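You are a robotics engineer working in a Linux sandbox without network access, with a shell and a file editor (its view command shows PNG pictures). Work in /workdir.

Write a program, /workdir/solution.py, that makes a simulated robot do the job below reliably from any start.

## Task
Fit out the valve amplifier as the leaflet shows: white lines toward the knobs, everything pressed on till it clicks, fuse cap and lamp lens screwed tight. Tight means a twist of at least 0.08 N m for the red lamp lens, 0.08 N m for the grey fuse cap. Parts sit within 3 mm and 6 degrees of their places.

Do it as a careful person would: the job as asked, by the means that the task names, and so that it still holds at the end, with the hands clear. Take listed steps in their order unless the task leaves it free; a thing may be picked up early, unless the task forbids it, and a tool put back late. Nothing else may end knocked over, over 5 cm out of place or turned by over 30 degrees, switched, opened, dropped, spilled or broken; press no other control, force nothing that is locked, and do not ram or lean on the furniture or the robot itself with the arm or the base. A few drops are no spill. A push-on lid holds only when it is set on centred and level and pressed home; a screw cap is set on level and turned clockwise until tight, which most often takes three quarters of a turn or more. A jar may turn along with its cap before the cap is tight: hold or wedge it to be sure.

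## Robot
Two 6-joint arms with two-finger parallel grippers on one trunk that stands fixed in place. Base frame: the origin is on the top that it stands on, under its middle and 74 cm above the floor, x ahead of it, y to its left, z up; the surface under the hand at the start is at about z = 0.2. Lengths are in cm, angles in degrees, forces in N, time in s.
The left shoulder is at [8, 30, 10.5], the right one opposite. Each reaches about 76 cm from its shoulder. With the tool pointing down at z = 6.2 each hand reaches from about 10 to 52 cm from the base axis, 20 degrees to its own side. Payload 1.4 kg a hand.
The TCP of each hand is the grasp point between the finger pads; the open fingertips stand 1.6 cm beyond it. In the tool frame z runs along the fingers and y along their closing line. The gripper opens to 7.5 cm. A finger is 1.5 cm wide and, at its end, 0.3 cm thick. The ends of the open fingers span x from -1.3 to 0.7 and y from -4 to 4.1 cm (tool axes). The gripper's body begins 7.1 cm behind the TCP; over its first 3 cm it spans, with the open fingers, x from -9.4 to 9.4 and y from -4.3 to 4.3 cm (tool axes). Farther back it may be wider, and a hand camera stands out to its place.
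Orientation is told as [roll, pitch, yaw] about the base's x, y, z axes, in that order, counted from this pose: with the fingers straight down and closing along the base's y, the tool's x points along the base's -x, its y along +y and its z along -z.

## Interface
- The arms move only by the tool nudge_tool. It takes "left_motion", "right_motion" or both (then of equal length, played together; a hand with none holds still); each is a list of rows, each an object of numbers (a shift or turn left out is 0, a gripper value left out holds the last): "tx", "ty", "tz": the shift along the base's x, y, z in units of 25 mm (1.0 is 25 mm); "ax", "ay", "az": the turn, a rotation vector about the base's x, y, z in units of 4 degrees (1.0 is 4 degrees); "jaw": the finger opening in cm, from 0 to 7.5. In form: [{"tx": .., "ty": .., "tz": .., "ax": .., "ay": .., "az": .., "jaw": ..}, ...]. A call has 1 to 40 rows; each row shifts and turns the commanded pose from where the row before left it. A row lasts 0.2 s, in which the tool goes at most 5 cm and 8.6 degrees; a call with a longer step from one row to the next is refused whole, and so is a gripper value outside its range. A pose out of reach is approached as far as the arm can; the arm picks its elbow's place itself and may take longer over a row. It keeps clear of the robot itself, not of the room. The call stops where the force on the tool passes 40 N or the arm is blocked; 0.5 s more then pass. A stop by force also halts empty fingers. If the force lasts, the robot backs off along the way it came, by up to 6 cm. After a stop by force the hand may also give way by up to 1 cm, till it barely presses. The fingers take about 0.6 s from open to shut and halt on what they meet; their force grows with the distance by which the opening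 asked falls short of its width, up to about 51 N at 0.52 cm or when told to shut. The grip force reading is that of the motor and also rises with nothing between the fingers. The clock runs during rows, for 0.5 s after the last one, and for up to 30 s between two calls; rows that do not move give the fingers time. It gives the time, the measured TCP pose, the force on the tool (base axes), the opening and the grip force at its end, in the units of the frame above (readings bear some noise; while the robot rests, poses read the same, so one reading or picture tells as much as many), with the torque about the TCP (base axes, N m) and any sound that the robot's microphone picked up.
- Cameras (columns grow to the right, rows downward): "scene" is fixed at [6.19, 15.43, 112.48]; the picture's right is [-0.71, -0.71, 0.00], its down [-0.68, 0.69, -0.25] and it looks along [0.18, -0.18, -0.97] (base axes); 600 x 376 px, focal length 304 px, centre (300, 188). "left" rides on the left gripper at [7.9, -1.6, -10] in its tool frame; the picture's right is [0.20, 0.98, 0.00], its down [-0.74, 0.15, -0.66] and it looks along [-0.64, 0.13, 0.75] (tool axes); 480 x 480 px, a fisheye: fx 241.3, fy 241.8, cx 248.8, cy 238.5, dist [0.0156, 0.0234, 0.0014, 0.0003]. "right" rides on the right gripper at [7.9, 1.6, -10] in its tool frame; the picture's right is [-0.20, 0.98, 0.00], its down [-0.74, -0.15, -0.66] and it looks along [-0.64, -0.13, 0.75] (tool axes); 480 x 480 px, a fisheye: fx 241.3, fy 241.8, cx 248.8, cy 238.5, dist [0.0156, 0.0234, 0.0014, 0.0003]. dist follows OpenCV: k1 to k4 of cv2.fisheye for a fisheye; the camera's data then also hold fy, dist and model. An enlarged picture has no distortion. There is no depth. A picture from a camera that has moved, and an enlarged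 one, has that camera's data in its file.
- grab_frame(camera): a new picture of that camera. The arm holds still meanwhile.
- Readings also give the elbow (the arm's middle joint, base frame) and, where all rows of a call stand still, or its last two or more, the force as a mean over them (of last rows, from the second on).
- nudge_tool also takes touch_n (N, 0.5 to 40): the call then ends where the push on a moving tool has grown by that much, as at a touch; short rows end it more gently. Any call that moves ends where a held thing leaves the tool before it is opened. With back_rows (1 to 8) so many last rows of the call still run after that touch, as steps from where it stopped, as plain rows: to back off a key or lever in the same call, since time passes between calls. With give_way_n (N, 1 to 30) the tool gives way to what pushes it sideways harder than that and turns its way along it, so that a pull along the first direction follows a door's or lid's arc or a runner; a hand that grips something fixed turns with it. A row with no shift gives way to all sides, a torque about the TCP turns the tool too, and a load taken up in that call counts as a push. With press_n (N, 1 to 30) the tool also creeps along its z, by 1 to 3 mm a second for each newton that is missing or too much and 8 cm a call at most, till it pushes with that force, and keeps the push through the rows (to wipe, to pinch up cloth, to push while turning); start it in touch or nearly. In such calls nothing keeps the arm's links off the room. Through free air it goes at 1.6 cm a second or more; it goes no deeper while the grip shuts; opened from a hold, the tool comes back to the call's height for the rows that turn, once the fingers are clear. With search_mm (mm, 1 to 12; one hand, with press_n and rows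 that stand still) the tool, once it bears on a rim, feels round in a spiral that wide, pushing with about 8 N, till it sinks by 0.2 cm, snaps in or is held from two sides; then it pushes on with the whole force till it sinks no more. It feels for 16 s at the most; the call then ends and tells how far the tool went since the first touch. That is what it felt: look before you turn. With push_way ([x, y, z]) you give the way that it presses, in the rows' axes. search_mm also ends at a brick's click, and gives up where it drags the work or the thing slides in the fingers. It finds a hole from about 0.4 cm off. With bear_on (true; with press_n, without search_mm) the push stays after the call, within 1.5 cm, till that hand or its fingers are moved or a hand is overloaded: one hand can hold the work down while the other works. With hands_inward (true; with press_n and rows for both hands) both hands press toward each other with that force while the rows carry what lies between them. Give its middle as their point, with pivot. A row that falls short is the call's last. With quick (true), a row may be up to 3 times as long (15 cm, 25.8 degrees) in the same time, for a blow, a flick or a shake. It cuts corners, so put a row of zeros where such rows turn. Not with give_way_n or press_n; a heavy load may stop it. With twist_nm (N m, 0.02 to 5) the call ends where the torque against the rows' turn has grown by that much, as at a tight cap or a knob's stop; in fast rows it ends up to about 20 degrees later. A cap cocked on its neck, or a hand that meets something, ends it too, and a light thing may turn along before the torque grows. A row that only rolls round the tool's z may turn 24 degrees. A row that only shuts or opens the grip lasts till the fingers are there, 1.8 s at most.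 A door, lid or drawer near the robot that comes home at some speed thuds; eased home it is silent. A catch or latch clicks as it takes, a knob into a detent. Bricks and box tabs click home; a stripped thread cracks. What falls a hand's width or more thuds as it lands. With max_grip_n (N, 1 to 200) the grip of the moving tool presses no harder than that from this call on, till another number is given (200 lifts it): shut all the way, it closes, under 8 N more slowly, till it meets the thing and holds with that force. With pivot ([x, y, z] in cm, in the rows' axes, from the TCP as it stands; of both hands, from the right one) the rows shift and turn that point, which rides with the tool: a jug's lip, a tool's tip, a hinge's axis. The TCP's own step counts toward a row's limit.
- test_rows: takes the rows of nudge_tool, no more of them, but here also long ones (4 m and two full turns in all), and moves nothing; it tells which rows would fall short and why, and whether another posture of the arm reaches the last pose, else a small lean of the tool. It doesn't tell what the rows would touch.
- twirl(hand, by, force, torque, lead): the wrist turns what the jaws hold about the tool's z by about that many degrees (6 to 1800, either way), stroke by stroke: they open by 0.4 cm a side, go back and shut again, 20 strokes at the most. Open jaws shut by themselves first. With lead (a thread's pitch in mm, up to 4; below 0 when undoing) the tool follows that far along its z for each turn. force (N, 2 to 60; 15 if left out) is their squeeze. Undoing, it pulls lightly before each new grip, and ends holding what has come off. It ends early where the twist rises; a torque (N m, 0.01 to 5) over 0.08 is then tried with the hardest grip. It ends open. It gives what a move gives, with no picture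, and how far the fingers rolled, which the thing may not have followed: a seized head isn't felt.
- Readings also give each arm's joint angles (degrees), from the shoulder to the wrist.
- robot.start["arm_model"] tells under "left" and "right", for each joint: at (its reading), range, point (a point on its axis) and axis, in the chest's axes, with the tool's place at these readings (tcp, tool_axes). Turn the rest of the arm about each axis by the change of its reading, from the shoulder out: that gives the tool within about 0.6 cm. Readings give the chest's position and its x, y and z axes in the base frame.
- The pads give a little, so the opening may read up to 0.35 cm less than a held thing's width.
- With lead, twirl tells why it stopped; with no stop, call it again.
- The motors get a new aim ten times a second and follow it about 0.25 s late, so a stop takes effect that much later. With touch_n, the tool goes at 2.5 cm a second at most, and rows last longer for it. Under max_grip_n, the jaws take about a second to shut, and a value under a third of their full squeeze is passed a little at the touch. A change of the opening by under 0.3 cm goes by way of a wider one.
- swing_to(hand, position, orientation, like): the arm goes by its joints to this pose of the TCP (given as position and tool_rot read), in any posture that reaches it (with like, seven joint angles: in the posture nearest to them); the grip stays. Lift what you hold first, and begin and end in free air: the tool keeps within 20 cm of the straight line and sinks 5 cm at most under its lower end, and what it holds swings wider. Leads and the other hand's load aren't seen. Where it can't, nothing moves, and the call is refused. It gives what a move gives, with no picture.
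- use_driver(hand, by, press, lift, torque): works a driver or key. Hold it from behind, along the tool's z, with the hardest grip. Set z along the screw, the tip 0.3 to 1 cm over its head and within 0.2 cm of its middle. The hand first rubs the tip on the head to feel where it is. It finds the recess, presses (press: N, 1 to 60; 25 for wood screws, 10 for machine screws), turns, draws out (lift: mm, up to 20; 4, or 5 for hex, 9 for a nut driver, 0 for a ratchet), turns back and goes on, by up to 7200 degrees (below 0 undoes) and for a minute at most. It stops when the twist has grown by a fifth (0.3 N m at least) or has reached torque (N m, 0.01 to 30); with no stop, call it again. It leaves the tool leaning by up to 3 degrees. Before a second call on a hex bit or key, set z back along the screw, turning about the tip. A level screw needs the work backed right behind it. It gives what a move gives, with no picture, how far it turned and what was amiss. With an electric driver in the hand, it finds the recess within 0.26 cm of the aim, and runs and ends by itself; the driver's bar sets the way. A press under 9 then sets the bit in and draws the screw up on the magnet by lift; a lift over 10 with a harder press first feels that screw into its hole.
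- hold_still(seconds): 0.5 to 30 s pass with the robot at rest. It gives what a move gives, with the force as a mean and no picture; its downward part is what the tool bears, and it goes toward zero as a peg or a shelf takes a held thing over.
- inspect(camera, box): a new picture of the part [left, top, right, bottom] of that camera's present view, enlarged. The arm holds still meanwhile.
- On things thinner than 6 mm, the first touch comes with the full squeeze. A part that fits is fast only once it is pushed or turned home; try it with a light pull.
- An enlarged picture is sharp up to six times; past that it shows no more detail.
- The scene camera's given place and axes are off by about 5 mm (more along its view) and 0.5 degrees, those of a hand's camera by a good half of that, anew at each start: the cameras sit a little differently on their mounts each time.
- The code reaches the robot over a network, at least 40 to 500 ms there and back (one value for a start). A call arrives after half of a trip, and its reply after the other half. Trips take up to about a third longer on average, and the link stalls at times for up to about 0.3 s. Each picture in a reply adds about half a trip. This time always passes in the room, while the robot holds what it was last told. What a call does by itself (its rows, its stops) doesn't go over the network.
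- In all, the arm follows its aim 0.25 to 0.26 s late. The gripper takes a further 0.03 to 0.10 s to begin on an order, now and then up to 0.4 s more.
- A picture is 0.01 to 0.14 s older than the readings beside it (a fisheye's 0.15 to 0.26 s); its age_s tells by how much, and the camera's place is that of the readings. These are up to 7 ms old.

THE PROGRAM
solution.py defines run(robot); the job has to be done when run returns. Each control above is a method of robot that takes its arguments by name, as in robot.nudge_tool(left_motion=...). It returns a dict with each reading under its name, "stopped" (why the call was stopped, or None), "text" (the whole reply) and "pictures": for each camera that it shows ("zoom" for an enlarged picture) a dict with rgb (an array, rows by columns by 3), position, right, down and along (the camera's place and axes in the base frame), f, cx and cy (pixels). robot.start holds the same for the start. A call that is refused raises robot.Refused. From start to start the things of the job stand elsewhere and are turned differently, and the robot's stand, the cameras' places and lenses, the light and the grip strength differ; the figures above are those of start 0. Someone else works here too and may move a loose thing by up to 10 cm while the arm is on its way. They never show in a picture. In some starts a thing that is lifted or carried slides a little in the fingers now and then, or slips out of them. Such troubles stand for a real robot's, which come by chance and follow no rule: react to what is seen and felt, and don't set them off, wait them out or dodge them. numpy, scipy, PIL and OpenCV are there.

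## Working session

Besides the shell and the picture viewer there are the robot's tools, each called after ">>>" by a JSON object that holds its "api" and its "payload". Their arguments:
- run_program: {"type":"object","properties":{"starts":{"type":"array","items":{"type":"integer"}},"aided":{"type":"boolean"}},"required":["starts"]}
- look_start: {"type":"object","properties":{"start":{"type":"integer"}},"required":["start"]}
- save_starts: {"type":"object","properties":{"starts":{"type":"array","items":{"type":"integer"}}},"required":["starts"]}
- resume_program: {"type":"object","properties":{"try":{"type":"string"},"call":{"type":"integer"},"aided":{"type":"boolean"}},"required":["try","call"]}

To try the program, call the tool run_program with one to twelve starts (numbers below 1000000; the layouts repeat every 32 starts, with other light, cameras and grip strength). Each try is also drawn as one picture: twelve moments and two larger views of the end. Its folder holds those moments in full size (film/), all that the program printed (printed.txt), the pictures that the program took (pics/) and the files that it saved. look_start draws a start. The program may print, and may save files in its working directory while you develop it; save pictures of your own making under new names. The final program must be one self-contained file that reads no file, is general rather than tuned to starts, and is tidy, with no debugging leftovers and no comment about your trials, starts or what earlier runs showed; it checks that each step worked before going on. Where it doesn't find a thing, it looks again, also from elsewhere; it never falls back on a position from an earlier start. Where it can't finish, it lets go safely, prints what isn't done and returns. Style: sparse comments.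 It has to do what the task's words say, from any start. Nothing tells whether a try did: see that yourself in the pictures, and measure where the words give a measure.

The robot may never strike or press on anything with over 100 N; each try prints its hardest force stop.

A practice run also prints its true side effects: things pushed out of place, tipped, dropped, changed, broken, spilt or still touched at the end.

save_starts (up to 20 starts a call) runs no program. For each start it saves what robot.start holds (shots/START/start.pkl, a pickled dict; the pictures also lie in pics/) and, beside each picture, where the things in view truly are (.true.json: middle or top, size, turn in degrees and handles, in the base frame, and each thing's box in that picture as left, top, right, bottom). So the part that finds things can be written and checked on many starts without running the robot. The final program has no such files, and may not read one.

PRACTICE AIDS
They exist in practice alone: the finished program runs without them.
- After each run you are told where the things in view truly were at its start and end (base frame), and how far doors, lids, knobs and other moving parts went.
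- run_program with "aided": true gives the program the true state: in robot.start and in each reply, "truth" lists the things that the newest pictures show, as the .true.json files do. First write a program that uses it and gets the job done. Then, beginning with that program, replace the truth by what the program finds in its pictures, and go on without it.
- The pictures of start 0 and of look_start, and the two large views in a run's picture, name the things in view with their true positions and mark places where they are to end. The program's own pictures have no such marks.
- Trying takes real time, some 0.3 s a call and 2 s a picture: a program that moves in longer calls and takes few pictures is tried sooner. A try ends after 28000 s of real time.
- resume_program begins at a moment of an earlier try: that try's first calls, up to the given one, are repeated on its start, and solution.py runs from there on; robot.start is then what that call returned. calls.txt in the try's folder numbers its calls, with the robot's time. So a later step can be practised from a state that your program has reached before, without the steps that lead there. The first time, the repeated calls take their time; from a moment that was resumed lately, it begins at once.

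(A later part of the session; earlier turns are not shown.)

```bash
cd /workdir; cat src/arm.py
```

```text
class Snag(Exception):
    """A step did not go as it should."""


class Barred(Snag):
    """The robot would refuse a move."""


class Stuck(Exception):
    """The job can't go on."""


class Gone(Snag):
    """A part is not where it was."""

    def __init__(self, part):
        super().__init__("the %s is not where it was" % part.kind.name)
        self.part = part


LAG = np.array([0.42, 1.1, 1.3, 1.25, 1.05, 0.85])  # degrees by which friction keeps a joint behind its aim
PLAY = np.array([0.135, 0.04, 0.03, 0.04, 0.1, 0.09])
CHOICES = np.array([[k >> j & 1 for j in range(6)] for k in range(1, 64)])
EFFORT = np.array([0.7, 0.7, 0.6, 0.45, 0.4, 0.35])  # about the cm that a degree of each joint moves the hand
STIFFNESS = np.radians([80, 80, 80, 10, 10, 10])  # N m a degree
# An arm's errors: six joint offsets, then shift and turn of its camera, then of its foot.
ERROR_MEAN = np.r_[0, 0.8, -0.65, 0, 0, 0, 0, 0, -0.15, 0, 0, 0, 0, 0, -0.5, 0, -0.8, 0]
ERROR_SPREAD = np.r_[0.9, 0.45, 0.5, 3, 3, 3, [0.3] * 3, [0.2] * 3, 1.3, 0.5, 0.4, 0.4, 0.5, 0.01]
BODY = body_solids(np.eye(4))
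NO_LOAD = np.zeros((0, 4))


def read_pose(reply, hand):
    R = Rotation.from_euler("xyz", reply[hand + "_tool_rot"], degrees=True).as_matrix()
    return pose(R @ TOOL_DOWN, reply[hand + "_position"])


def difference(A, B):
    """Shift and turn that lead from pose A to pose B."""
    return np.concatenate([B[..., :3, 3] - A[..., :3, 3], rotvec(B[..., :3, :3] @ np.swapaxes(A[..., :3, :3], -1, -2))], -1)


def apart(a, b):
    """Distance between postures, about as the hand moves."""
    return np.linalg.norm((b - a) * EFFORT, axis=-1)


class Arm:
    """One arm: what its readings say, where it truly is, and how to move it."""

    def __init__(self, robot, hand):
        self.robot, self.hand = robot, hand
        self.lens = View(robot.start["pictures"][hand])
        self.told_mount = inv(read_pose(robot.start, hand)) @ self.lens.told
        self.stand, self.parked = np.eye(4), RAISED
        self.sights, self.barred, self.margins = [], np.zeros((0, 6)), np.zeros(0)
        self.jaw, self.clicks = 7.5, 0
        self.load = NO_LOAD
        self.links, self.stick = np.zeros(6), np.array([LAG, LAG])
        self.note(robot.start)
        self.aim, self.drift = self.q.copy(), np.inf
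        self.set_error(ERROR_MEAN)

    def note(self, reply):
        hand = self.hand
        self.reply, self.gap = reply, reply[hand + "_finger_gap"]
        self.clicks += any(line.startswith("heard") and "snap" in line for line in reply.get("text", "").splitlines())
        q = from_reading(hand, reply[hand + "_joint angles"])
        weight = np.repeat([2.0, 1.0], 3)
        miss = difference(fk(hand, q), read_pose(reply, hand)) * weight
        self.q = q + np.linalg.lstsq(np.r_[jacobian(hand, q) * weight[:, None], np.eye(6)], np.r_[miss, np.zeros(6)], rcond=None)[0]
        self.links = np.clip(self.links, self.q - PLAY, self.q + PLAY)  # the angles beyond the gears' play
        return reply

    def set_error(self, x):
        self.error, self.offset = x, x[:6]
        self.mount = nudged(self.told_mount, x[6:12])
        foot = pose(p=(SHOULDER_X, SIDE[self.hand] * SHOULDER_Y, SHOULDER_Z))
        self.base, self.shoulder = self.stand @ nudged(foot, x[12:]) @ inv(foot), (self.stand @ foot)[:3, 3]

    def pose_at(self, q):
        return self.base @ fk(self.hand, q + self.offset)

    @property
    def tool(self):
        return self.pose_at(self.links)

    def joints_for(self, T):
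        q, margin = ik(self.hand, inv(self.base) @ T)
        q, span = q - self.offset, limits(self.hand)
        return q, np.minimum(margin + 2, np.minimum(q - span[:, 0], span[:, 1] - q).min(-1))

    def learn(self, view, places):
        """Refits the arm's errors with one more view whose true pose is known from the given landmarks."""
        seen = view.project(places).ravel()
        J = np.stack([view.project(places, nudged(view.T, d)).ravel() - seen for d in np.eye(6) * 0.01], 1) / 0.01
        spread = np.linalg.inv(J.T @ J / 0.08 ** 2 + np.eye(6) * 0.01) + np.diag(np.repeat([0.03, 0.07], 3) ** 2)
        self.sights.append((self.links, view.T, np.linalg.inv(np.linalg.cholesky(spread))))
        q, T, white = map(np.array, zip(*self.sights))

        def misfit(x):
            self.set_error(x)
            return np.r_[(white @ difference(T, self.pose_at(q) @ self.mount)[..., None]).ravel(), (x - ERROR_MEAN) / ERROR_SPREAD]
        self.set_error(least_squares(misfit, self.error, loss="soft_l1", f_scale=2.0, x_scale=ERROR_SPREAD).x)

    def balls(self, q, base, jaw=None, load=None):
        T, joints = chain(self.hand, q)
        T = base @ T
        own = np.r_[hand_balls(self.hand, self.jaw if jaw is None else jaw), self.load if load is None else load]
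        centres, radii = link_balls(apply(base, joints))
        return np.concatenate([own[:, :3] @ T[:, :3, :3].transpose(0, 2, 1) + T[:, None, :3, 3], centres], 1), np.r_[own[:, 3], radii]

    def body_room(self, q, **hand):
        """How far the arm stays from the robot's body, and the camera from the upper arm, going by the readings."""
        T, joints = chain(self.hand, q)
        way, eye = unit(joints[:, 1] - joints[:, 0]), T[:, :3] @ self.mount[:, 3] - joints[:, 0]
        camera = np.linalg.norm(eye - way * np.clip((eye * way).sum(1, keepdims=True), 0, UPPER), axis=1) - 7.3
        return np.minimum(clearance(*self.balls(q, np.eye(4), **hand), BODY) + 0.5, camera)

    def leeway(self, q, **hand):
        """The body room that is left beyond what the robot has refused in like postures."""
        refused = self.margins * (1 - (apart(q[:, None], self.barred) / 16) ** 2)
        return self.body_room(q, **hand) - refused.max(1, initial=0)

    def solids(self, girth=7.0, q=None, load=True):
        T, joints = chain(self.hand, (self.q if q is None else q) + self.offset)
        T, joints, y = self.base @ T, apply(self.base, joints), -1.7 * SIDE[self.hand]
        hand = [box((-10, -4.6, -22), (1.2, 4.6, -6), T), box((0, y - 2.2, -13), (10.6, y + 2.2, -8.8), T)]
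        load = [Solid(T @ pose(p=ball[:3]), [ball[3]] * 2) for ball in self.load if load]
        return [rod(a, b, girth) for a, b in zip(joints, joints[1:])] + hand + self.fingers(T) + load

    def faces(self, T, P):
        """Which points lie well within the camera's field, clear of the fingers, for each tool pose."""
        way = unit((P - (T @ self.mount)[:, None, :3, 3]) @ T[:, :3, :3])
        return (way @ self.mount[:3, 2] > 0.68) & (way[..., 0] > -0.42)

    def look(self, place=None, half=None):
        """A picture of the hand camera: all of it, or enlarged about a place."""
        T = self.tool @ self.mount
        if place is None:
            return View(self.robot.grab_frame(camera=self.hand)["pictures"][self.hand], T)
        uv = self.lens.project(place, T)
        size = float(np.clip(self.lens.f[0] * math.atan2(half, np.linalg.norm(place - T[:3, 3])), 40, 120))
        uv = np.clip(uv, size, 480 - size)
        frame_box = [float(v) for v in np.r_[uv - size, uv + size]]
        return View(self.robot.inspect(camera=self.hand, box=frame_box)["pictures"]["zoom"], T)

    def rows(self, aims, jaw):
        T = fk(self.hand, np.r_[[self.aim], aims])
        steps = difference(T[:-1], T[1:]) / np.repeat([2.5, 4.0], 3)
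        rows = [dict(zip(("tx", "ty", "tz", "ax", "ay", "az"), map(float, step))) for step in steps]
        if jaw is not None:
            rows[0]["jaw"] = self.jaw = float(np.clip(jaw, 0, 7.5))
        return {self.hand + "_motion": rows}

    def bar(self, reply, aims):
        """Notes the aims that the robot refuses as too near its body; tells whether there are any."""
        refusal = re.search(r"row ([\d, ]+) \(row \d+: the arm would meet the robot", reply["text"])
        if refusal:
            q = aims[[min(int(row), len(aims)) - 1 for row in refusal[1].split(",")]]
            self.barred = np.r_[self.barred, q]
            self.margins = np.r_[self.margins, np.maximum(self.body_room(q, load=NO_LOAD), 0) + 0.2]
        return bool(refusal)

    def vet(self, aims):
        """Asks the robot about a way that passes near its body."""
        aims = np.array(aims)[::-math.ceil(len(aims) / 40)][::-1]
        if self.leeway(aims).min() < 2.5 and self.bar(self.robot.test_rows(**self.rows(aims, self.jaw)), aims):
            raise Barred("the %s arm would come too near the robot's body" % self.hand)

    def follow(self, aims, jaw=None, **options):
        """Plays joint aims as rows; tells whether all of them ran."""
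        span = limits(self.hand)
        aims = np.array(self.spaced([self.aim] + list(np.clip(aims, span[:, 0] + 0.2, span[:, 1] - 0.2)), 4.8, 8.4))
        for at in range(0, len(aims), 40):
            part = aims[at:at + 40]
            reply = self.note(self.robot.nudge_tool(**self.rows(part, jaw), **options))
            moved = np.ptp(np.r_[[self.aim], part], axis=0) > 4
            self.aim, self.drift = part[-1], self.drift + len(part)
            self.links = np.where(moved, self.q - np.clip(self.aim - self.q, -PLAY, PLAY), self.links)
            if self.bar(reply, part) or reply["stopped"] or "out of reach" in reply["text"]:
                self.aim, self.drift = self.q.copy(), np.inf
                return False
        return True

    def wait(self, rows=1, jaw=None, **options):
        return self.follow([self.aim] * rows, jaw, **options)

    def anchor(self, rows=1000):
        """Gives the motors a known aim again, after a call that ended on its own or after so many rows."""
        if self.drift < rows:
            return
        T = fk(self.hand, self.q)
        angles = Rotation.from_matrix(T[:3, :3] @ TOOL_DOWN).as_euler("xyz", degrees=True)
        aim = self.q.copy()
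        try:
            self.note(self.robot.swing_to(hand=self.hand, position=[float(v) for v in T[:3, 3]],
                                          orientation=[float(v) for v in angles], like=to_reading(self.hand, aim)))
            self.aim, self.drift = aim, np.inf if self.reply["stopped"] else 0
        except self.robot.Refused:
            pass

    def spaced(self, path, pace, turn):
        """Joint aims along a path, so spaced that no row exceeds the pace (cm) or the turn (degrees)."""
        aims = []
        for a, b in zip(path, path[1:]):
            fine = np.linspace(a, b, 41)
            T = fk(self.hand, fine)
            d = difference(T[:-1], T[1:])
            rows = np.maximum(np.linalg.norm(d[:, :3], axis=1) / pace, np.linalg.norm(d[:, 3:], axis=1) / turn)
            rows = np.r_[0, np.cumsum(np.maximum(rows, np.abs(b - a).max() / 40 / (1.5 * turn)) + 1e-9)]
            marks = np.interp(np.linspace(0, rows[-1], math.ceil(rows[-1]) + 1)[1:], rows, np.linspace(0, 1, 41))
            aims += [a + m * (b - a) for m in marks]
        return aims

    def travel(self, path, jaw=None):
        self.anchor(120)
        end = path[-1] + LAG * np.clip(path[-1] - path[-2], -0.8, 0.8)
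        aims = self.spaced([self.aim] + list(path[1:-1]) + [end], 4.2, 8.2)
        self.vet(aims)
        if not self.follow(aims, jaw):
            raise Snag("the %s arm was stopped on its way" % self.hand)

    def line(self, A, B, pace, turn=3.0):
        """Joint angles along the straight way between two tool poses."""
        d = difference(A, B)
        count = max(1, math.ceil(np.linalg.norm(d[:3]) / pace), math.ceil(np.linalg.norm(d[3:]) / turn))
        q, margin = self.joints_for(np.array([nudged(A, d * k / count) for k in range(count + 1)]))
        if margin[1:].min() < -0.5:
            raise Snag("out of the %s arm's reach" % self.hand)
        return q

    def lead(self, q):
        """Aims that make the joints pass through the angles q[1:] in spite of their friction."""
        ahead = np.clip(self.aim - self.q, -LAG * 1.3, LAG * 1.3)
        aims, rest = [], q[0].copy()
        for b in q[1:]:
            moving = np.abs(b - rest) > 0.08
            ahead = np.where(moving, np.sign(b - rest) * (LAG * 0.85 + PLAY), ahead)
            rest = np.where(moving, b, rest)
            aims.append(b + ahead)
        return aims

    def glide(self, T, pace=1.0, **options):
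        return self.follow(self.lead(self.line(self.tool, T, pace)), **options)

    def pulse(self, want):
        """Overcomes the friction of some joints for a moment, so that they slip by about the wanted degrees."""
        way, before = np.sign(want), self.q
        side = (want > 0).astype(int), np.arange(6)
        kick = self.stick[side] + np.minimum(1.3 * np.abs(want), np.abs(want) + 0.2)
        easy = (self.stick[1] - self.stick[0]) / 2
        rest = before + np.where(way == 0, np.clip(self.aim - before, easy - 0.5 * LAG, easy + 0.5 * LAG), easy + want + 0.2 * way * LAG)
        if not self.follow([np.where(way == 0, rest, before + way * kick), rest]):
            raise Snag("the %s arm was stopped" % self.hand)
        went = way * (self.q - before)
        change = np.where(went < 0.03, 0.16 * LAG + 0.6 * np.abs(want), 0.7 * (np.abs(want) - went))
        self.stick[side] = np.clip(self.stick[side] + np.abs(way) * np.clip(change, -0.4 * LAG, 0.5 * LAG), -0.3 * LAG, 3 * LAG)

    def home_in(self, T, point, slack, tries=14):
        """Works the tool toward a pose till its point is within the slack: (aside, up, tilt, turn)."""
        slack = np.array(slack, float)[[0, 0, 1, 2, 2, 3]]
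        for left in range(tries, -1, -1):
            miss = difference(self.tool @ pose(p=point), T @ pose(p=point)) / slack
            worst = max(np.hypot(*miss[:2]), abs(miss[2]), np.hypot(*miss[3:5]), abs(miss[5]))
            if worst < 1 + 0.08 * (tries - left) or not left:
                return worst
            J = jacobian(self.hand, self.links + self.offset, point)
            J = np.kron(np.eye(2), self.base[:3, :3]) @ J / slack[:, None]
            steps = np.linalg.pinv(J * CHOICES[:, None]) @ miss * CHOICES
            scatter = ((0.07 + 0.3 * np.abs(steps)) ** 2 * CHOICES) @ (J ** 2).sum(0) + 0.02 * CHOICES.sum(1)
            want = steps[np.argmin(((steps @ J.T - miss) ** 2).sum(1) + 0.35 * scatter)]
            self.pulse(np.where(want == 0, 0, want + self.links + np.sign(want) * PLAY - self.q))

    def yielding(self, point, force):
        """How far the aims must lie from the joints for a point of the tool to push with a force."""
        J = jacobian(self.hand, self.links + self.offset, point)[:3]
        return np.degrees(J.T @ self.base[:3, :3].T @ force / 100) / STIFFNESS

    def push(self, T, point, force):
        aim = self.joints_for(T)[0] + (self.stick[1] - self.stick[0]) / 2 + self.yielding(point, force)
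        return self.follow(np.linspace(self.aim, aim, 4)[1:])

    def feel_about(self):
        """Lets the robot seek the hole under what it holds."""
        self.wait(10, press_n=5, search_mm=3, push_way=[0, 0, -1])
        self.anchor(0)

    def relax(self):
        self.follow(np.linspace(self.aim, self.q + (self.stick[1] - self.stick[0]) / 2, 4)[1:])

    def dip(self, point, depth):
        """Lowers a point of the tool by the shoulder alone, so that the other joints stay where friction holds them."""
        sink = -depth / jacobian(self.hand, self.q + self.offset, point)[2, 1]
        aims = np.tile(self.aim, (int(abs(depth) / 0.12) + 2, 1))
        aims[:, 1] = self.q[1] + self.stick[1, 1] + np.linspace(0, sink, len(aims))
        self.follow(aims)

    def sweep(self, q, force, **options):
        """Passes through postures while the pads bear down with a force."""
        bias = [np.degrees(jacobian(self.hand, each, PAD)[2] * -force / 100) / STIFFNESS for each in q[1:]]
        return self.follow(np.add(self.lead(q), bias), **options)

    def fingers(self, T=None):
        """Boxes about the fingers, as far as they hide things from a camera."""
        T, y = self.tool if T is None else T, self.gap / 2 - 0.05
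        return [Solid(T @ pose(p=(x, side * (y + thick), z)), (wide, thick, long)) for side in (1, -1) for x, z, wide, thick, long in
                ((-0.4, 1.1, 1.15, 0.3, 0.6), (-1.3, -0.5, 2.05, 0.65, 1.0), (-3.2, -4.3, 4.0, 1.5, 2.8))]
```

```bash
cd /workdir; cat src/job.py
```

```text
class Hold:
    """A part in a hand, and its pose in the tool frame."""

    def __init__(self, arm, part, T):
        self.arm, self.part, self.width = arm, part, arm.gap
        self.update(T)

    def update(self, T):
        self.held = inv(self.arm.tool) @ T
        balls = self.part.kind.balls
        self.arm.load = np.c_[apply(self.held, balls[:, :3]), balls[:, 3]]

    @property
    def T(self):
        return self.arm.tool @ self.held

    def tool_for(self, T):
        return T @ inv(self.held)

    def line_up(self, T, slack):
        return self.arm.home_in(self.tool_for(T), self.held[:3, 3], slack)

    def measure(self, views):
        """Finds how the part sits in the fingers; tells whether its white line showed."""
        kind, guess = self.part.kind, self.T
        pad = pose(p=apply(inv(self.held), PAD))
        fits = []
        for shift, turn, reaches in ((0.3, 3, (0.8, 0.3, 0.1)), (0.8, 10, (2.0, 0.8, 0.3, 0.1))):
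            known = near(guess @ pad, shift, turn)
            fits.append(align(kind.shape, views, guess, lambda T: known(T @ pad), reaches, 0.1))
            if fits[-1][1] > 0.44:
                break
        T, _, shifts = max(fits, key=lambda fit: fit[1])
        T, lined = self.part.find_line([settled(*each) for each in zip(views, shifts)], T)
        self.update(T)
        return lined


class Job(Scout):
    """Fits the parts one after another."""

    hold = None

    def grip(self, arm, part, T, width):
        """Shuts the fingers on a part that is at the pose T."""
        arm.wait(4, 0, max_grip_n=200)
        if not 0.7 * width[0] - 0.1 < arm.gap < width[1] + 0.25:
            return None
        centre = apply(inv(arm.tool) @ T, apply(inv(T) @ arm.tool, PAD)[2] * UP)
        return Hold(arm, part, pose(p=-centre[1] * arm.tool[:3, 1]) @ T)

    def pick(self, part, arm, G, jaw):
        kind = part.kind
        self.reach(arm, arm.joints_for(backed(part.T @ G, kind.standoff))[0], jaw)
        arm.wait()
        view = self.look(arm, part.middle, 0.45 * kind.length + 2)
        view.doubt = 0.5
        proof, T, shifts = scrutinise(kind, part.T, [view], at_rest(kind, part.T, 0.05, 0.05, 0.5), 1.5)
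        if proof < GONE:
            raise Gone(part)
        T = pose(p=shifts[0]) @ T
        spare = jaw / 2 - kind.radius
        arm.home_in(backed(T @ G, kind.standoff), PAD, (0.4 * spare, 0.6, 3, 3), 6)
        arm.vet(arm.lead(np.r_[arm.line(arm.tool, T @ G, 0.8), arm.line(T @ G, raised(T @ G, 3.0), 0.6)]))
        self.way_out = arm, arm.tool
        arm.glide(T @ G, min(0.8, spare))
        arm.home_in(T @ G, PAD, (0.12, 0.15, 2, 2.5), 8)
        self.hold = self.grip(arm, part, T, (2 * min(kind.radius, 1.4), 2 * kind.radius))
        if not self.hold:
            arm.wait(3, jaw)
            raise Gone(part)
        snapped = part.berth and part.berth.hold == "click"
        part.T, part.berth, self.way_out = None, None, None
        self.lift(3.0, (10, 14, 18) if snapped else (0, 4))

    def lift(self, height, pulls=(0, 4, 8)):
        arm = self.hold.arm
        goal = raised(arm.tool, height)
        for pull in pulls:
            q = arm.line(arm.tool, goal, 0.6)
            arm.follow(arm.lead(q) + arm.yielding(PAD, pull * UP))
            arm.anchor()
            if arm.tool[2, 3] > goal[2, 3] - min(1.2, height / 2) or arm.gap < self.hold.width / 2:
                return
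        raise Snag("the %s does not come up" % self.hold.part.kind.name)

    def let_go(self, jaw, berth=None, seat=None):
        hold, arm = self.hold, self.hold.arm
        arm.relax()
        hold.part.T, hold.part.berth = seat if berth else hold.T, berth
        arm.wait(3, jaw)
        arm.load, self.hold = NO_LOAD, None
        self.way_out = arm, backed(arm.tool, hold.part.kind.standoff - 0.5)
        self.withdraw()

    def withdraw(self):
        """Takes the open fingers off a part, if they are about one."""
        if self.way_out:
            (arm, T), self.way_out = self.way_out, None
            arm.anchor()
            arm.glide(T, 0.8)

    def review(self):
        """Looks at the held part with the hand's own camera; tells whether it points as was thought."""
        hold, before, length = self.hold, self.hold.held, self.hold.part.kind.length
        hold.arm.wait()
        hold.measure([self.look(hold.arm, apply(hold.T, length / 2 * UP), 0.45 * length + 2)])
        return before[:3, 2] @ hold.held[:3, 2] > 0.998

    def put_down(self, rests):
        hold, arm, kind = self.hold, self.hold.arm, self.hold.part.kind
        for _ in range(2):
            cost, T = self.plan_rest(arm, hold.part, inv(hold.held), rests)
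            if cost == np.inf:
                raise Snag("no place to put the %s down" % kind.name)
            self.reach(arm, arm.joints_for(raised(T, 3.0))[0])
            if self.review():
                break
        arm.home_in(raised(T, 3.0), PAD, (0.6, 1.0, 1.2, 4), 8)
        arm.glide(raised(T, -0.5), 0.35)
        self.let_go(2 * kind.radius + 1.6)

    def aimed_views(self, berth, views):
        """Adds to the views of the held part one of the other hand, and sets each right by the berth's mark."""
        hold, arm = self.hold, self.hold.arm
        kind, other, T = hold.part.kind, self.other(arm), hold.T
        stem = berth.place + np.arange(8)[:, None] * UP
        screens = [s for s in self.things() if s.distance(stem).min() > 0.2]
        tip = berth.T[:3, 3] + berth.entry * UP
        if not views:
            views.append(self.look(arm, apply(T, (0.35 * min(kind.length, 8) - 0.5) * UP), 0.3 * min(kind.length, 8) + 2.2))
        sides = spin(2, np.flatnonzero(hold.part.unseen)[::6])[:, :, 0] @ T[:3, :3].T

        def dislike(way):
            level = unit(way * (1, 1, 0))
            cost = 3 * np.abs(way[:, 2] - 0.5) + 5 * (level @ unit((views[-1].eye - tip) * (1, 1, 0))) ** 2
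            if len(sides):
                cost -= 5 * len(views) * (level @ sides.T > 0.6).mean(1)
            elif kind.line and unit((views[0].eye - tip) * (1, 1, 0)) @ T[:3, 0] < 0.55:
                cost += 3 * (level @ T[:3, 0] < 0.55)
            return cost
        watcher, q = self.viewpoint([other], np.array([tip, tip + min(kind.length, 3) * UP]), dislike, screens)
        if watcher:
            self.go(other, q)
            other.wait()
            views.append(self.look(other, apply(T, 0.3 * kind.length * UP), 0.35 * kind.length + 2.5))
        for view in views:
            if view.doubt > 0.25:
                own = view.screens[len(self.fixed):] + screens
                view.screens, view.doubt, mark = own + hold.part.solids(T), 0.001, pose(p=berth.place)
                aside, reach = (0.15, 0.6) if berth.kind else (0.4, 1.0)
                seen, share, _ = align(berth.mark, [view], mark, near(mark, (aside, aside, 0.15), 0.01), (reach, 0.3, 0.1), 0.1)
                view.screens, view.doubt = own, 0.2
                if share > 0.4:
                    view.T, view.doubt = pose(p=berth.place - seen[:3, 3]) @ view.T, 0.02
        return views

    def plan_seat(self):
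        """Where to set the held part, its own berth or a hole of the rack, and the pose; None if it is held too awkwardly."""
        hold, best = self.hold, (np.inf, None, None)
        detour = np.abs(wrap(TURNS - math.degrees(math.atan2(-hold.T[1, 0], -hold.T[0, 0])))) / 300
        for berth, onward in hold.part.seats.items():
            onward = onward + detour + 0.5 * (np.linalg.norm((hold.T - berth.T)[:2, 3]) > 2)
            if onward.min() < best[0]:
                seats = turned(berth.T, TURNS)
                cost = self.place_costs(hold.arm, hold.part, berth, hold.tool_for(seats)) + onward
                if cost.min() < best[0]:
                    best = cost.min(), berth, seats[cost.argmin()]
        return best[1:]

    def offer(self):
        """Brings the held part just over its seat, by sight; gives what plan_seat gives."""
        hold, arm, part = self.hold, self.hold.arm, self.hold.part
        berth, seat = self.plan_seat()
        for _ in range(7):
            if not berth:
                return None, None
            miss = difference(hold.T, raised(seat, berth.entry + 0.7))
            if np.linalg.norm(miss[:3]) > 2 or np.linalg.norm(miss[3:]) > 12:
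                if self.room(arm, arm.q[None])[0] < 1:
                    self.lift(1.0)
                self.reach(arm, arm.joints_for(hold.tool_for(raised(seat, berth.entry + 1.5)))[0])
            hold.line_up(raised(seat, berth.entry + 0.7), (0.2, 0.2, 2, 2))
            views, before, guessed = [], hold.T, part.unseen.any()
            lined = hold.measure(self.aimed_views(berth, views))
            if berth.kind and not lined or sum(view.doubt < 0.1 for view in views) < (1 if berth.kind else 2):
                hold.measure(self.aimed_views(berth, views))
            change = difference(before, hold.T)
            steady = np.linalg.norm(change[:3]) < 0.5 and np.linalg.norm(change[3:5]) < 6
            if steady and berth.kind and abs(change[5]) < 6 and not part.unseen.any():
                return berth, seat
            if steady and not berth.kind and guessed == part.unseen.any():
                return berth, pose(frame(UP, spin(2, change[5]) @ seat[:3, 0]), seat[:3, 3])
            berth, seat = self.plan_seat()
        raise Snag("the %s does not come into line" % part.kind.name)

    def press(self, berth, seat):
        """Sets the held part in and presses it home; tells whether it went."""
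        hold, arm = self.hold, self.hold.arm
        foot, clicks = hold.held[:3, 3], arm.clicks

        def height():
            return hold.T[2, 3] - seat[2, 3]
        for rim in berth.rims:
            slack = (0.1, 0.25, 1.5, 5) if rim > 4 else (0.05, 0.2, 1.5, 1.3 if berth.mark is SOCKET else 5)
            hold.line_up(raised(seat, rim + 0.45), slack)
            arm.dip(foot, height() - rim + (1.0 if rim > 4 else 0.55))
        if berth.entry > 4:
            arm.glide(hold.tool_for(raised(seat, 1.0)), 0.5)
        for force in (2, 3, 4, 6, 8, 10, 12, 14) if berth.hold == "click" else (2, 3, 4, 4):
            if arm.clicks > clicks:
                break
            if not arm.push(hold.tool_for(raised(seat, max(height() - 0.3, -0.5))), foot, -force * UP):
                raise Snag("the %s arm was stopped" % arm.hand)
            if force >= 6 and height() > berth.entry - 0.45:
                break
        if berth in RACK and height() > 0.3:
            arm.feel_about()
        return arm.clicks > clicks if berth.hold == "click" else height() < 0.3

    def insert(self):
        """Sets the held part in its berth or in the rack, or else puts it down to be grasped anew."""
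        hold, arm, part = self.hold, self.hold.arm, self.hold.part
        for _ in range(4):
            berth, seat = self.offer()
            if not berth:
                return self.put_down(self.rests(part, ALL_PLACES))
            if self.press(berth, seat):
                break
            arm.relax()
            self.lift(seat[2, 3] + berth.entry + 1.2 - hold.T[2, 3])
        else:
            raise Snag("the %s does not go on" % part.kind.name)
        part.fitted = bool(berth.kind) and berth.hold != "screw"
        self.let_go(2 * part.kind.radius + 1.3, berth, seat)
        part.fitted = part.fitted and self.check(arm, part)

    def check(self, arm, part):
        """Whether the pictures agree that the white line of a part that has clicked home faces the knobs."""
        kind = part.kind
        if not kind.line:
            return True
        arm.wait()
        views = [self.look(each, part.middle, 0.45 * kind.length + 1.5) for each in self.arms
                 if each is arm or each.faces(each.tool[None], part.middle[None]).all()]
        T, _, shifts = align(kind.shape, views, part.T, near(part.T, (0.02, 0.02, 0.1), 0.3), (0.8, 0.3, 0.1), 0.1)
        turn, _ = white_line(kind, [settled(*each) for each in zip(views, shifts)], T)
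        if turn is None or not 4.5 < abs(turn) < 20:
            return True
        part.T = part.T @ pose(spin(2, turn))
        return False

    def screw(self, part):
        """Turns a cap on, stroke by stroke, till it stops the wrist at once twice running."""
        arm, poses = self.plan_strokes(part, part.berth)
        jaw, turn, stops = 2 * part.kind.radius + 1.6, 0, 0
        self.park(self.other(arm))
        self.reach(arm, arm.joints_for(raised(poses[0], 2.0))[0], jaw)
        for _ in range(30):
            T = raised(poses, -0.3 * min(turn / 720, 1))
            q = arm.joints_for(T)[0]
            self.way_out = arm, raised(T[0], 3.0)
            arm.glide(T[0], 0.4)
            arm.home_in(T[0], PAD, (0.12, 0.15, 2, 3), 8)
            arm.wait(4, 0, max_grip_n=200)
            if abs(arm.gap - 2 * part.kind.radius) > 0.35:
                arm.wait(3, jaw)
                raise Snag("the fingers missed the " + part.kind.name) if turn else Gone(part)
            ran = arm.sweep(q, 2.0, twist_nm=0.18 if stops else 0.12)
            at = int(np.abs(q - arm.q).sum(1).argmin())
            turn, stops = turn + 5 * at, 0 if ran else stops + 1 if at <= 3 else 1
            self.way_out = arm, raised(T[at], 3.0)
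            arm.wait(2, jaw)
            if stops >= 3 and turn > 360 or stops >= 5:
                part.fitted = True
                return self.withdraw()
            arm.anchor()
            arm.sweep(np.r_[[arm.q], arm.joints_for(raised(T[at::-1], 0.7))[0]], 0.0)
        raise Snag("the %s does not get tight" % part.kind.name)

    def choose(self, berth):
        """The part to be fitted on a berth next."""
        spare = [part for part in self.parts if part.kind is berth.kind and not part.fitted]
        for _ in range(3):
            if all(part.T is None for part in spare):
                self.search()
        spare = [part for part in spare if part.berth] or [part for part in spare if part.T is not None]
        if not spare:
            raise Stuck("no %s is to be seen" % berth.kind.name)
        for part in spare:
            self.aim_for(part, berth)
        return min(spare, key=lambda each: self.plan(each)[0][0]) if len(spare) > 1 else spare[0]

    def fetch(self, part):
        """Takes a part in hand, or first brings it to a better place."""
        if not part.berth or part.unseen.any():
            self.study(part)
        (cost, *grasp), rests = self.plan(part)
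        if cost == np.inf:
            raise Stuck("neither hand can get at the " + part.kind.name)
        self.pick(part, *grasp)
        if rests:
            self.put_down(rests)

    def cramped(self, part):
        """Whether a small part stands where the fingers have little or no room."""
        if part.T is None or part.kind.length > 3 or part.rakes > 3:
            return False
        if part.rakes or part.kind is BIG_KNOB or min(np.linalg.norm((part.middle - arm.shoulder)[:2]) for arm in self.arms) > 14:
            return in_gap(part.middle)
        self.aim_for(part, berth_of(part.kind))
        return self.plan_grasp(part)[0] > 8

    def rake(self, part):
        """Slides a small part into the open with the rim of a can."""
        self.set_aside()
        self.study(part)
        trails = self.trails(part)
        can = self.plan_rake(trails)
        if can:
            self.fetch(can)
        part.rakes += not can
        if not self.hold:
            return
        hold, arm = self.hold, self.hold.arm
        part.rakes += 1
        self.aim_for(can, berth_of(CAN))
        self.review()
        G = turned(np.eye(4), TURNS) @ inv(hold.held)
        cost = np.array([self.trail_costs(can, trail, arm, G) for trail in trails])
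        if cost.min() == np.inf:
            raise Snag("the can is held too awkwardly")
        k, turn = np.unravel_index(cost.argmin(), cost.shape)
        self.park(self.other(arm))
        self.slide(trails[k] @ G[turn])
        part.T = pose(p=hold.T[:3, 3])
        self.set_aside()
        raise Gone(part)

    def slide(self, trail):
        """Takes the held can along a trail of tool poses; if it lands on an edge, it is tried a little aside."""
        arm, foot = self.hold.arm, self.hold.held[:3, 3]
        self.reach(arm, arm.joints_for(trail[0])[0])
        for aside in (0, 0.4, -0.4):
            top, within = pose(p=(aside, 0, 0)) @ trail[:2]
            arm.glide(top, 0.5)
            arm.home_in(top, foot, (0.12, 0.3, 2, 5), 8)
            arm.glide(within, 0.3)
            if arm.tool[2, 3] < within[2, 3] + 0.8:
                break
        else:
            trail = trail[:1]
        for T in trail[2:]:
            if not arm.glide(T, 0.4) or arm.home_in(T, foot, (0.4, 0.2, 3, 5), 3) > 8:
                break
        if arm.tool[2, 3] < trail[-1][2, 3] - 1:
            arm.anchor()
            arm.glide(pose(p=(arm.tool - trail[0])[:3, 3] * (0, 0.8, 0)) @ trail[0], 0.6)

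    def recover(self, snag):
        """Gets back to a known state after a step that went wrong."""
        lost, fallen = snag.part if isinstance(snag, Gone) else None, False
        if self.hold:
            hold, arm = self.hold, self.hold.arm
            arm.wait(3)
            if arm.gap < hold.width / 2:
                lost, fallen, hold.part.T = hold.part, True, hold.T
                arm.load, self.hold = NO_LOAD, None
        if lost:
            place, fallen = lost.middle, fallen or bool(lost.berth)
            lost.forget()
        self.withdraw()
        if lost:
            self.search(place, fallen)

    def persist(self, step, done):
        """Repeats a step, recovering from what goes wrong, till it has done its work."""
        snag = None
        for _ in range(14):
            try:
                if snag:
                    self.recover(snag)
                if done():
                    return
                snag = None
                step()
            except Snag as trouble:
                snag = trouble
        if not done():
            raise Stuck(snag or "too many tries")

    def fit(self, berth):
        part = self.hold.part if self.hold else self.choose(berth)
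        if not self.hold and not (part.berth is berth and berth.hold == "screw"):
            self.fetch(part)
        if self.hold:
            self.insert()
        if part.berth is berth and berth.hold == "screw":
            self.screw(part)

    def done(self, berth):
        return any(part.fitted and part.berth is berth for part in self.parts)

    def prepare(self):
        self.stand_clear()
        swings = [(0, 35), (135, 35), (45, 0)]
        while not self.find_chassis():
            if not swings:
                raise Snag("the chassis is not to be seen")
            for arm in self.arms:
                arm.travel([arm.q, swung(arm, *swings[0])])
            swings.pop(0)
        for arm in self.arms[::-1]:
            self.calibrate(arm)
            self.park(arm)
        for place in (None, np.array([GAP, 0, 0]), None):
            if any(part.T is None for part in self.parts):
                self.search(place, fallen=False)
        for part in self.parts:
            self.persist(lambda: self.rake(part), lambda: not self.cramped(part))
        self.persist(self.set_aside, lambda: not self.hold)

    def finish(self):
        """Puts down what is still in hand and takes both arms away."""
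        for step in [self.withdraw, self.set_aside] + [lambda arm=arm: self.park(arm) for arm in self.arms * 2]:
            try:
                step()
            except (Snag, self.robot.Refused) as snag:
                print("While clearing away: %s" % snag)

    def set_aside(self):
        if self.hold:
            self.hold.part.seats = {hole: cost for hole, cost in self.hold.part.seats.items() if hole in RACK}
            self.insert()


def run(robot):
    job = Job(robot)
    try:
        job.prepare()
        for berth in LEAFLET:
            job.persist(lambda: job.fit(berth), lambda: job.done(berth))
    except (Snag, Stuck, robot.Refused) as snag:
        print("Stopped: %s" % snag)
    job.finish()
    for berth in LEAFLET:
        if not job.done(berth):
            print("Not done: %s on %s" % (berth.kind.name, berth.name))
```

```bash
cd /workdir; cat src/plan.py src/berths.py
```

```text
TURNS = np.arange(-180, 180, 10.0)
TILTS = np.array([-70, -60, -50, -40, -25, -10, 0, 10, 15, 20, 30, 40, 45, 50, 55, 60, 65, 70.0])
OPENINGS = ((2.4, 0.0), (1.3, 1.0), (0.7, 2.5))  # how much wider than a part the fingers open, and what that costs
FRONT_PLACES = lattice((-23, 4, 0), (2, 32), 2.0)[::2, ::2].reshape(-1, 3)
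ALL_PLACES = lattice((-1, -2, MAT / 2), (24, 38), 4.0).reshape(-1, 3)
SUMS = (np.arange(36)[:, None] + np.arange(36) + 18) % 36  # where the sum of two turns stands among the turns
REGRASP = 6.0


def backed(T, distance):
    return T @ pose(p=(0, 0, -distance))


def turned(T, turns):
    """A pose turned about its own z axis by each of the angles."""
    return T @ np.array([pose(R) for R in spin(2, turns)])


def grasps(kind):
    """The grasps by which a part may be set in, by turn, tilt and height, and what each costs."""
    turn, tilt, grip = np.meshgrid(TURNS, TILTS, np.arange(len(kind.grips)), indexing="ij")
    return grasp_poses(turn, tilt, np.array(kind.grips)[grip]), np.abs(tilt - 20) / 30 + 2 * (tilt < -15) + 0.3 * grip


def in_gap(place):
    return abs(place[0] - GAP) < 2.5 and abs(place[1]) < 20.5


def rake_trail(start, end, lean):
    """Poses of a can that is set down, slid over the table and lifted; at first it leans ahead by so many degrees."""
    way, count = unit(end - start), math.ceil(np.linalg.norm(end - start) / 2)
    steps = ([(start + high * UP, lean + tip) for high, tip in (((7.2, 8), (4.8, 8)) if in_gap(start) else ((2.8, 0), (0.7, 0)))]
             + [(start + share * (end - start), lean * (1 - share)) for share in np.linspace(0, 1, count + 1)]
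             + [(end - 0.5 * way + high * UP, 0) for high in (0, 2.8)])
    return np.array([pose(rot(tip * np.cross(UP, way)), foot + (0.65 + 0.033 * tip) * UP) for foot, tip in steps])


class Planner(Station):
    """Chooses arms, grasps and viewpoints."""

    def obstacles(self, arm, part):
        other = self.other(arm)
        return self.things(part) + other.solids(5.5, other.parked)[:1] + other.solids(q=other.parked)[1:]

    def effort(self, arm, T, ways, solids, jaw):
        """What it costs to work at each of the tool poses T and to pass through those of the ways; inf if it can't be done."""
        q, margin = arm.joints_for(np.array([T] + ways))
        laden = len(arm.load) > 0
        margin = np.minimum(margin[0], margin.min(0) + 2)
        room = np.where(margin > 4 - 1.5 * laden, 2.0, -1.0)
        for each in q:
            ok = room > 0
            room[ok] = np.minimum(room[ok], self.room(arm, each[ok], solids, 2.0, jaw=jaw, load=NO_LOAD) + 0.15 * laden)
        ok, cost = room > 0, np.full(room.shape, np.inf)
        if ok.any():
            q = q[:, ok]
            body = np.min([arm.leeway(each, jaw=jaw, load=NO_LOAD) for each in q], 0, initial=5)
            cost[ok] = (np.maximum(20 - margin[ok], 0) / 12 + 2.5 * np.maximum(1.1 - room[ok], 0) ** 3 + 0.4 * (5 - body) ** 2
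                        + np.abs(q[0]) @ (0, 0, 0, 0, 1 / 60, 1 / 250) + np.maximum(np.abs(q[0, :, 0]) - 85, 0) / 8)
        return cost

    def pick_costs(self, arm, part, T, jaw):
        ok = (T[..., 2, 2] < -0.3) & (np.abs(T[..., 2, 1]) < 0.45)
        cost, T = np.full(ok.shape, np.inf), T[ok]
        ways = [backed(T, part.kind.standoff), raised(T, 3.0)]
        cost[ok] = self.effort(arm, T, ways, self.obstacles(arm, part), jaw) + 5 * np.abs(T[:, 2, 1])
        return cost

    def place_costs(self, arm, part, berth, T):
        ways = [raised(T, berth.entry + 1.5), backed(T, part.kind.standoff - 0.5)]
        return self.effort(arm, T, ways, self.obstacles(arm, part), 2 * part.kind.radius + 1.2)

    def aim_for(self, part, berth):
        self.weigh(part, lambda arm, G: self.place_costs(arm, part, berth, berth.T @ G))
        part.seats = {berth: np.where((TURNS != 0) & bool(part.kind.line), np.inf, 0), **part.seats}

    def weigh(self, part, final_costs):
        """Works out what it costs to finish with a part: from each turn in a free hole of the rack, and from each grasp."""
        kind, (G, awkward), part.seats = part.kind, grasps(part.kind), {}
        direct = {arm: final_costs(arm, G) + awkward for arm in self.arms}
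        part.grasps = {arm: cost if kind.line else cost[SUMS].min(0) for arm, cost in direct.items()}
        for hole in RACK if kind.line else []:
            if clearance(apply(hole.T, kind.balls[None, :, :3]), kind.balls[:, 3], self.loose(part))[0] > 1:
                there = {arm: self.place_costs(arm, part, hole, hole.T @ G)[SUMS] for arm in self.arms}
                onward = np.min([(there[arm] + direct[arm]).min((1, 2, 3)) for arm in self.arms], 0)
                part.seats[hole] = onward = np.minimum(onward, 2 * REGRASP) + REGRASP
                for arm in self.arms:
                    part.grasps[arm] = np.minimum(part.grasps[arm], (there[arm].T + onward).T.min(0) + awkward)

    def plan_grasp(self, part):
        """The cheapest way to take a part for setting it in: (cost, arm, tool pose in the part's frame, jaw)."""
        G, best = grasps(part.kind)[0], (np.inf, None, None, None)
        lines = np.r_[0, np.flatnonzero(part.unseen[::10])]
        for gap, extra in OPENINGS:
            for arm in self.arms if best[0] > 2 + extra else []:
                jaw = 2 * part.kind.radius + gap
                total = self.pick_costs(arm, part, part.T @ G, jaw) + extra + np.mean([np.roll(part.grasps[arm], k, 0) for k in lines], 0)
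                if total.min() < best[0]:
                    best = total.min(), arm, G.reshape(-1, 4, 4)[total.argmin()], jaw
        return best

    def rests(self, part, places):
        """Poses in which a part may be put down on the way, and the cost of taking it on from each."""
        kind, things, upright = part.kind, self.things(part), not part.kind.line
        turns = [np.eye(3)] if upright else spin(2, TURNS[::3]) @ spin(1, -90 + kind.slant)
        high = kind.length / 2 if upright else kind.radius - 0.03 * kind.slant
        P = np.array([pose(R, place + high * UP - R[:, 2] * kind.length / 2) for place in places for R in turns])
        P = P[clearance(np.array([apply(T, kind.balls[:, :3]) for T in P]), kind.balls[:, 3], things) > 2.5]
        onward = np.full(len(P), np.inf)
        for arm in self.arms:
            pick = self.pick_costs(arm, part, P[:, None, None] @ grasps(kind)[0][::6, :, 0], 2 * kind.radius + 2.4)
            onward = np.minimum(onward, (pick.min(1) + part.grasps[arm][..., 0].mean(0)).min(1))
        return P, np.minimum(onward, 35)

    def plan_rest(self, arm, part, G, rests):
        """The cheapest tool pose for putting down a part that is held by the grasp G, and its cost."""
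        turns = TURNS[::18 if part.kind.line else 1] - math.degrees(math.atan2(-G[0, 1], G[1, 1]))
        T = rests[0][:, None] @ turned(np.eye(4), turns) @ G
        cost = self.pick_costs(arm, part, T, 2 * part.kind.radius + 1.6) + rests[1][:, None]
        return (cost.min(), T.reshape(-1, 4, 4)[cost.argmin()]) if cost.size else (np.inf, None)

    def plan_relay(self, part, rests, shallow):
        """Like plan_grasp, for bringing a part to one of the rests first; the fingers stop so many cm short."""
        kind, best, step = part.kind, (np.inf, None, None, None), 5.0 if shallow else 10.0
        heights = kind.grips + (kind.length - 0.6,) if part.upright else np.linspace(0.22, 0.88, 7) * kind.length
        turn, tilt, height = np.meshgrid(np.arange(-180, 180, step), np.arange(-140, 141, step), heights, indexing="ij")
        G = backed(grasp_poses(turn, tilt, height), shallow)
        for arm in self.arms:
            pick = np.array([self.pick_costs(arm, part, part.T @ G, 2 * kind.radius + gap) + extra for gap, extra in OPENINGS])
            pick += np.abs(height - kind.grips[0]) / 2.5 + 2 * (np.abs(height / kind.length - 0.54) > 0.3) + 4 * shallow
            for count, flat in enumerate(np.argsort(pick.min((0, 1)), axis=None)[:60]):
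                j, k = np.unravel_index(flat, pick.shape[2:])
                wide, i = np.unravel_index(pick[..., j, k].argmin(), pick.shape[:2])
                cost = 1.5 * pick[wide, i, j, k] + 4
                if cost + count / 2 < best[0]:
                    cost += self.plan_rest(arm, part, G[i, j, k], rests)[0]
                    if cost < best[0]:
                        best = cost, arm, G[i, j, k], 2 * kind.radius + OPENINGS[wide][0]
        return best

    def plan(self, part):
        """What plan_grasp or plan_relay gives, whichever is cheaper; and for the latter, the rests."""
        best = self.plan_grasp(part), None
        for dear, places, shallows in ((15 if part.kind.line else 8, FRONT_PLACES, [0]), (25, ALL_PLACES, [0, 0.3, 0.6])):
            rests = None
            for shallow in shallows:
                if best[0][0] > dear + 25 * shallow and not part.berth:
                    rests = rests or self.rests(part, places)
                    best = min(best, (self.plan_relay(part, rests, shallow), rests), key=lambda each: each[0][0])
        return best

    def trail_costs(self, can, trail, arm, G):
        T = [each @ G for each in trail]
        return self.effort(arm, T[2], T, self.obstacles(arm, can), 2 * CAN.radius)

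    def trails(self, part):
        """Trails on which a can takes a small part into the open: from behind it in the gap, else set over it."""
        place = part.middle * (1, 1, 0)
        if in_gap(place):
            return [rake_trail(np.array([GAP, place[1] - (4.1 + lean / 40) * way, 0]), np.array([GAP, 21.5 * way, 0]), lean)
                    for way in (-1, 1) for lean in (6, 15, 24)]
        P, onward = self.rests(part, place + np.concatenate([far * spin(2, TURNS[::3])[:, :, 0] for far in (6, 9)]))
        trails = [rake_trail(place, T[:3, 3] * (1, 1, 0), 0) for T in P[np.argsort(onward)[:(onward < 7).sum()]]]
        return [trail for trail in trails if clearance(trail[:, None, :3, 3] + UP, np.ones(1), self.things(part)).min() > 1.2][:3]

    def plan_rake(self, trails):
        """The can with which one of the trails can be followed, if any."""
        cans = [part for part in self.parts if part.kind is CAN and part.T is not None and not part.fitted and trails]
        for can in cans:
            self.weigh(can, lambda arm, G: np.min([self.trail_costs(can, trail, arm, G) for trail in trails], 0))
        costs = [self.plan(can)[0][0] for can in cans]
        return cans[np.argmin(costs)] if min(costs, default=np.inf) < 38 else None

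    def plan_strokes(self, part, berth):
        """The arm and the tool poses, in clockwise order, of the longest stroke that turns a cap."""
        turn, tilt = np.meshgrid(np.arange(180, -180, -5.0), (0, 10, 15, 20, 25, 30, 40))
        T, best = berth.T @ grasp_poses(turn, tilt, np.array(part.kind.grips[0])), (6, None, None)
        for arm in self.arms:
            cost = self.effort(arm, raised(T, -0.25), [raised(T, 2.0)], self.obstacles(arm, part), 2 * part.kind.radius + 1.6)
            for row, poses in zip(cost, T):
                for limit in (1.5, 2.2, 3.0, 4.0):
                    edges = np.flatnonzero(np.diff(np.r_[0, row < limit, 0]))
                    for a, b in edges.reshape(-1, 2):
                        a, b = max(a, (a + b) // 2 - 15), min(b, (a + b) // 2 + 16)
                        worth = (b - a) * 4 / (1 + limit)
                        if worth > best[0]:
                            best = worth, arm, poses[a:b]
        if best[1] is None:
            raise Snag("no room to turn the " + part.kind.name)
        return best[1:]

    def viewpoint(self, arms, points, dislike, screens):
        """The arm and posture from which to see the points; dislike rates the directions from them to the camera."""
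        place, best = points.mean(0), (np.inf, None, None)
        for arm in arms:
            x, y, _ = place - arm.shoulder
            q = self.rng.uniform((-65, -40, 35, -80, -80, -110), (65, 80, 165, 82, 80, 110), (60000, 6))
            q[:, 0] += np.clip(math.degrees(math.atan2(y, x)), -70, 70)
            q[0] = arm.q
            T = arm.pose_at(q)
            eye = T[:, :3] @ arm.mount[:, 3]
            sight, far = (unit(place - eye)[:, None] @ T[:, :3, :3])[:, 0], np.linalg.norm(place - eye, axis=1)
            ok = (sight @ arm.mount[:3, 2] > 0.73) & (sight[:, 0] > -0.33) & (far > 19) & (far < 56) & (eye[:, 2] > place[2] + 5)
            q, eye = q[ok], eye[ok]
            cost = dislike(unit(eye - place)) + far[ok] / 22 + apart(q, arm.q) / 100
            for solid in screens + self.other(arm).solids(5.5, load=False):
                for point in points:
                    cost[solid.hides(eye, point)] += 2.5
            order = np.argsort(cost)[:500]
            solids = self.things() + self.other(arm).solids() + [box((-45, -70, 0), (40, 70, 10))] + self.unknown
            order = order[self.room(arm, q[order], solids) > 3]
            if len(order) and cost[order[0]] < best[0]:
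                best = cost[order[0]], arm, q[order[0]]
        return best[1:]


class Berth:
    """Where a part belongs: a mark to aim by, its foot's rise over that when home, and how far above home it meets rims."""

    def __init__(self, name, kind, mark, place, rise, *rims, hold="click"):
        self.name, self.kind, self.mark, self.place, self.rims, self.entry, self.hold = name, kind, mark, place, rims, rims[0], hold
        self.T = pose(spin(2, 180), place + rise * UP)


PIN_HOLE = Shape([(0, 0.16, 0.6)], [], [(-2, -1, 0.01)])
SOCKET = Cluster([(Shape([(-1.5, 1.65, 0.4), (-0.12, 1.65, 0.7), (0, 1.53, 0.7), (0, 0.43, 1)], [(0.7, -1.5, 1.65, -0.12, 1.65)],
                         [(-1.5, -0.12, 1.65), (-0.2, 0, 1.53)]), np.zeros(3))]
                 + [(PIN_HOLE, 0.875 * spin(2, 22.5 + 45 * k)[:, 0]) for k in range(8)])
SHAFT = Shape([(0.2, 0.3, 1), (1.33, 0.3, 1), (1.5, 0.13, 1)], [(1, 0.2, 0.3, 1.33, 0.3)], [(0, 1.33, 0.3)])
LAMP = Shape([(0, 0.75, 1), (0.92, 0.75, 1), (1.08, 0.6, 1), (1.08, 0.4, 1)], [(1, 0, 0.75, 0.92, 0.75)],
             [(0, 0.92, 0.75), (0.9, 1.08, 0.6), (1, 1.35, 0.4)])
HOLDER = Shape([(0, 0.73, 1), (2.1, 0.73, 1), (2.2, 0.65, 0.4), (2.2, 0.45, 0.4), (2.1, 0.35, 1)], [(1, 0, 0.73, 2.1, 0.73)],
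               [(0, 2.1, 0.73)])
LEAFLET = ([Berth("rear socket %d" % (k + 1), CAPACITOR, SOCKET, SOCKETS[5 + k], -1.37, 1.37) for k in (0, 1)]
           + [Berth("socket %d" % (k + 1), SMALL, SOCKET, SOCKETS[k], -1.37, 1.37) for k in (0, 1)]
           + [Berth("socket %d" % (k + 1), CAN, SMALL.shape, SOCKETS[k] - 1.37 * UP, -0.1, 7.9) for k in (0, 1)]
           + [Berth("socket %d" % (k + 1), kind, SOCKET, SOCKETS[k], -1.37, 1.37) for k, kind in ((2, BIG), (3, BIG), (4, TALL))]
           + [Berth("the fuse holder", FUSE, HOLDER, FRONT[4], 0.05, 2.15, hold="rest"),
              Berth("the lamp", LENS, LAMP, FRONT[3], 0.37, 1.1, 0.6, hold="screw"),
              Berth("the fuse holder", CAP, HOLDER, FRONT[4], 1.68, 1.57, 0.52, hold="screw")]
           + [Berth("the %s shaft" % name, kind, SHAFT, FRONT[k], 0.35, 1.15)
              for k, (name, kind) in enumerate((("volume", BIG_KNOB), ("bass", KNOB), ("treble", KNOB)))])
RACK = [Berth("the rack", None, Shape([(0, 1.08, 1)], [], [(-2, -1, 0.01)]), place, -1.4, 1.4, hold="rest") for place in RACK_HOLES]


def berth_of(kind):
    return next(berth for berth in LEAFLET if berth.kind is kind)


def wrap(angle):
    return (angle + 180) % 360 - 180


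def raised(T, height):
    return pose(p=height * UP) @ T


class Part:
    """One part: its pose, if known, and the sides on which its white line may yet be."""

    def __init__(self, kind):
        self.kind, self.fitted, self.seats, self.grasps, self.rakes = kind, False, {}, {}, 0
        self.forget()

    def forget(self):
        self.T, self.berth = None, None
        self.unseen = np.full(360, self.kind.line is not None)

    @property
    def middle(self):
        return apply(self.T, self.kind.length / 2 * UP)

    @property
    def upright(self):
        return self.T[2, 2] > 0.9

    def solids(self, T=None):
        T = self.T if T is None else T
        return [Solid(T @ pose(p=(0, 0, (a + b) / 2)), (r, (b - a) / 2)) for a, b, r in self.kind.body]

    def find_line(self, views, T):
        """The pose turned so that its x points to the white line, or else to where that most likely is."""
        if not self.kind.line:
            return T, True
        turn, bare = white_line(self.kind, views, T)
        if turn is not None:
            self.unseen[:] = False
            return T @ pose(spin(2, turn)), True
        if self.unseen.any() or bare[0]:
            self.unseen = self.unseen & ~bare if (self.unseen & ~bare).any() else ~bare
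            turn = int(np.argmax(np.cos(np.radians(np.arange(360)[:, None] - np.flatnonzero(self.unseen))).sum(1) + 999 * self.unseen))
            self.unseen, T = np.roll(self.unseen, -turn), T @ pose(spin(2, turn))
        return T, False
```

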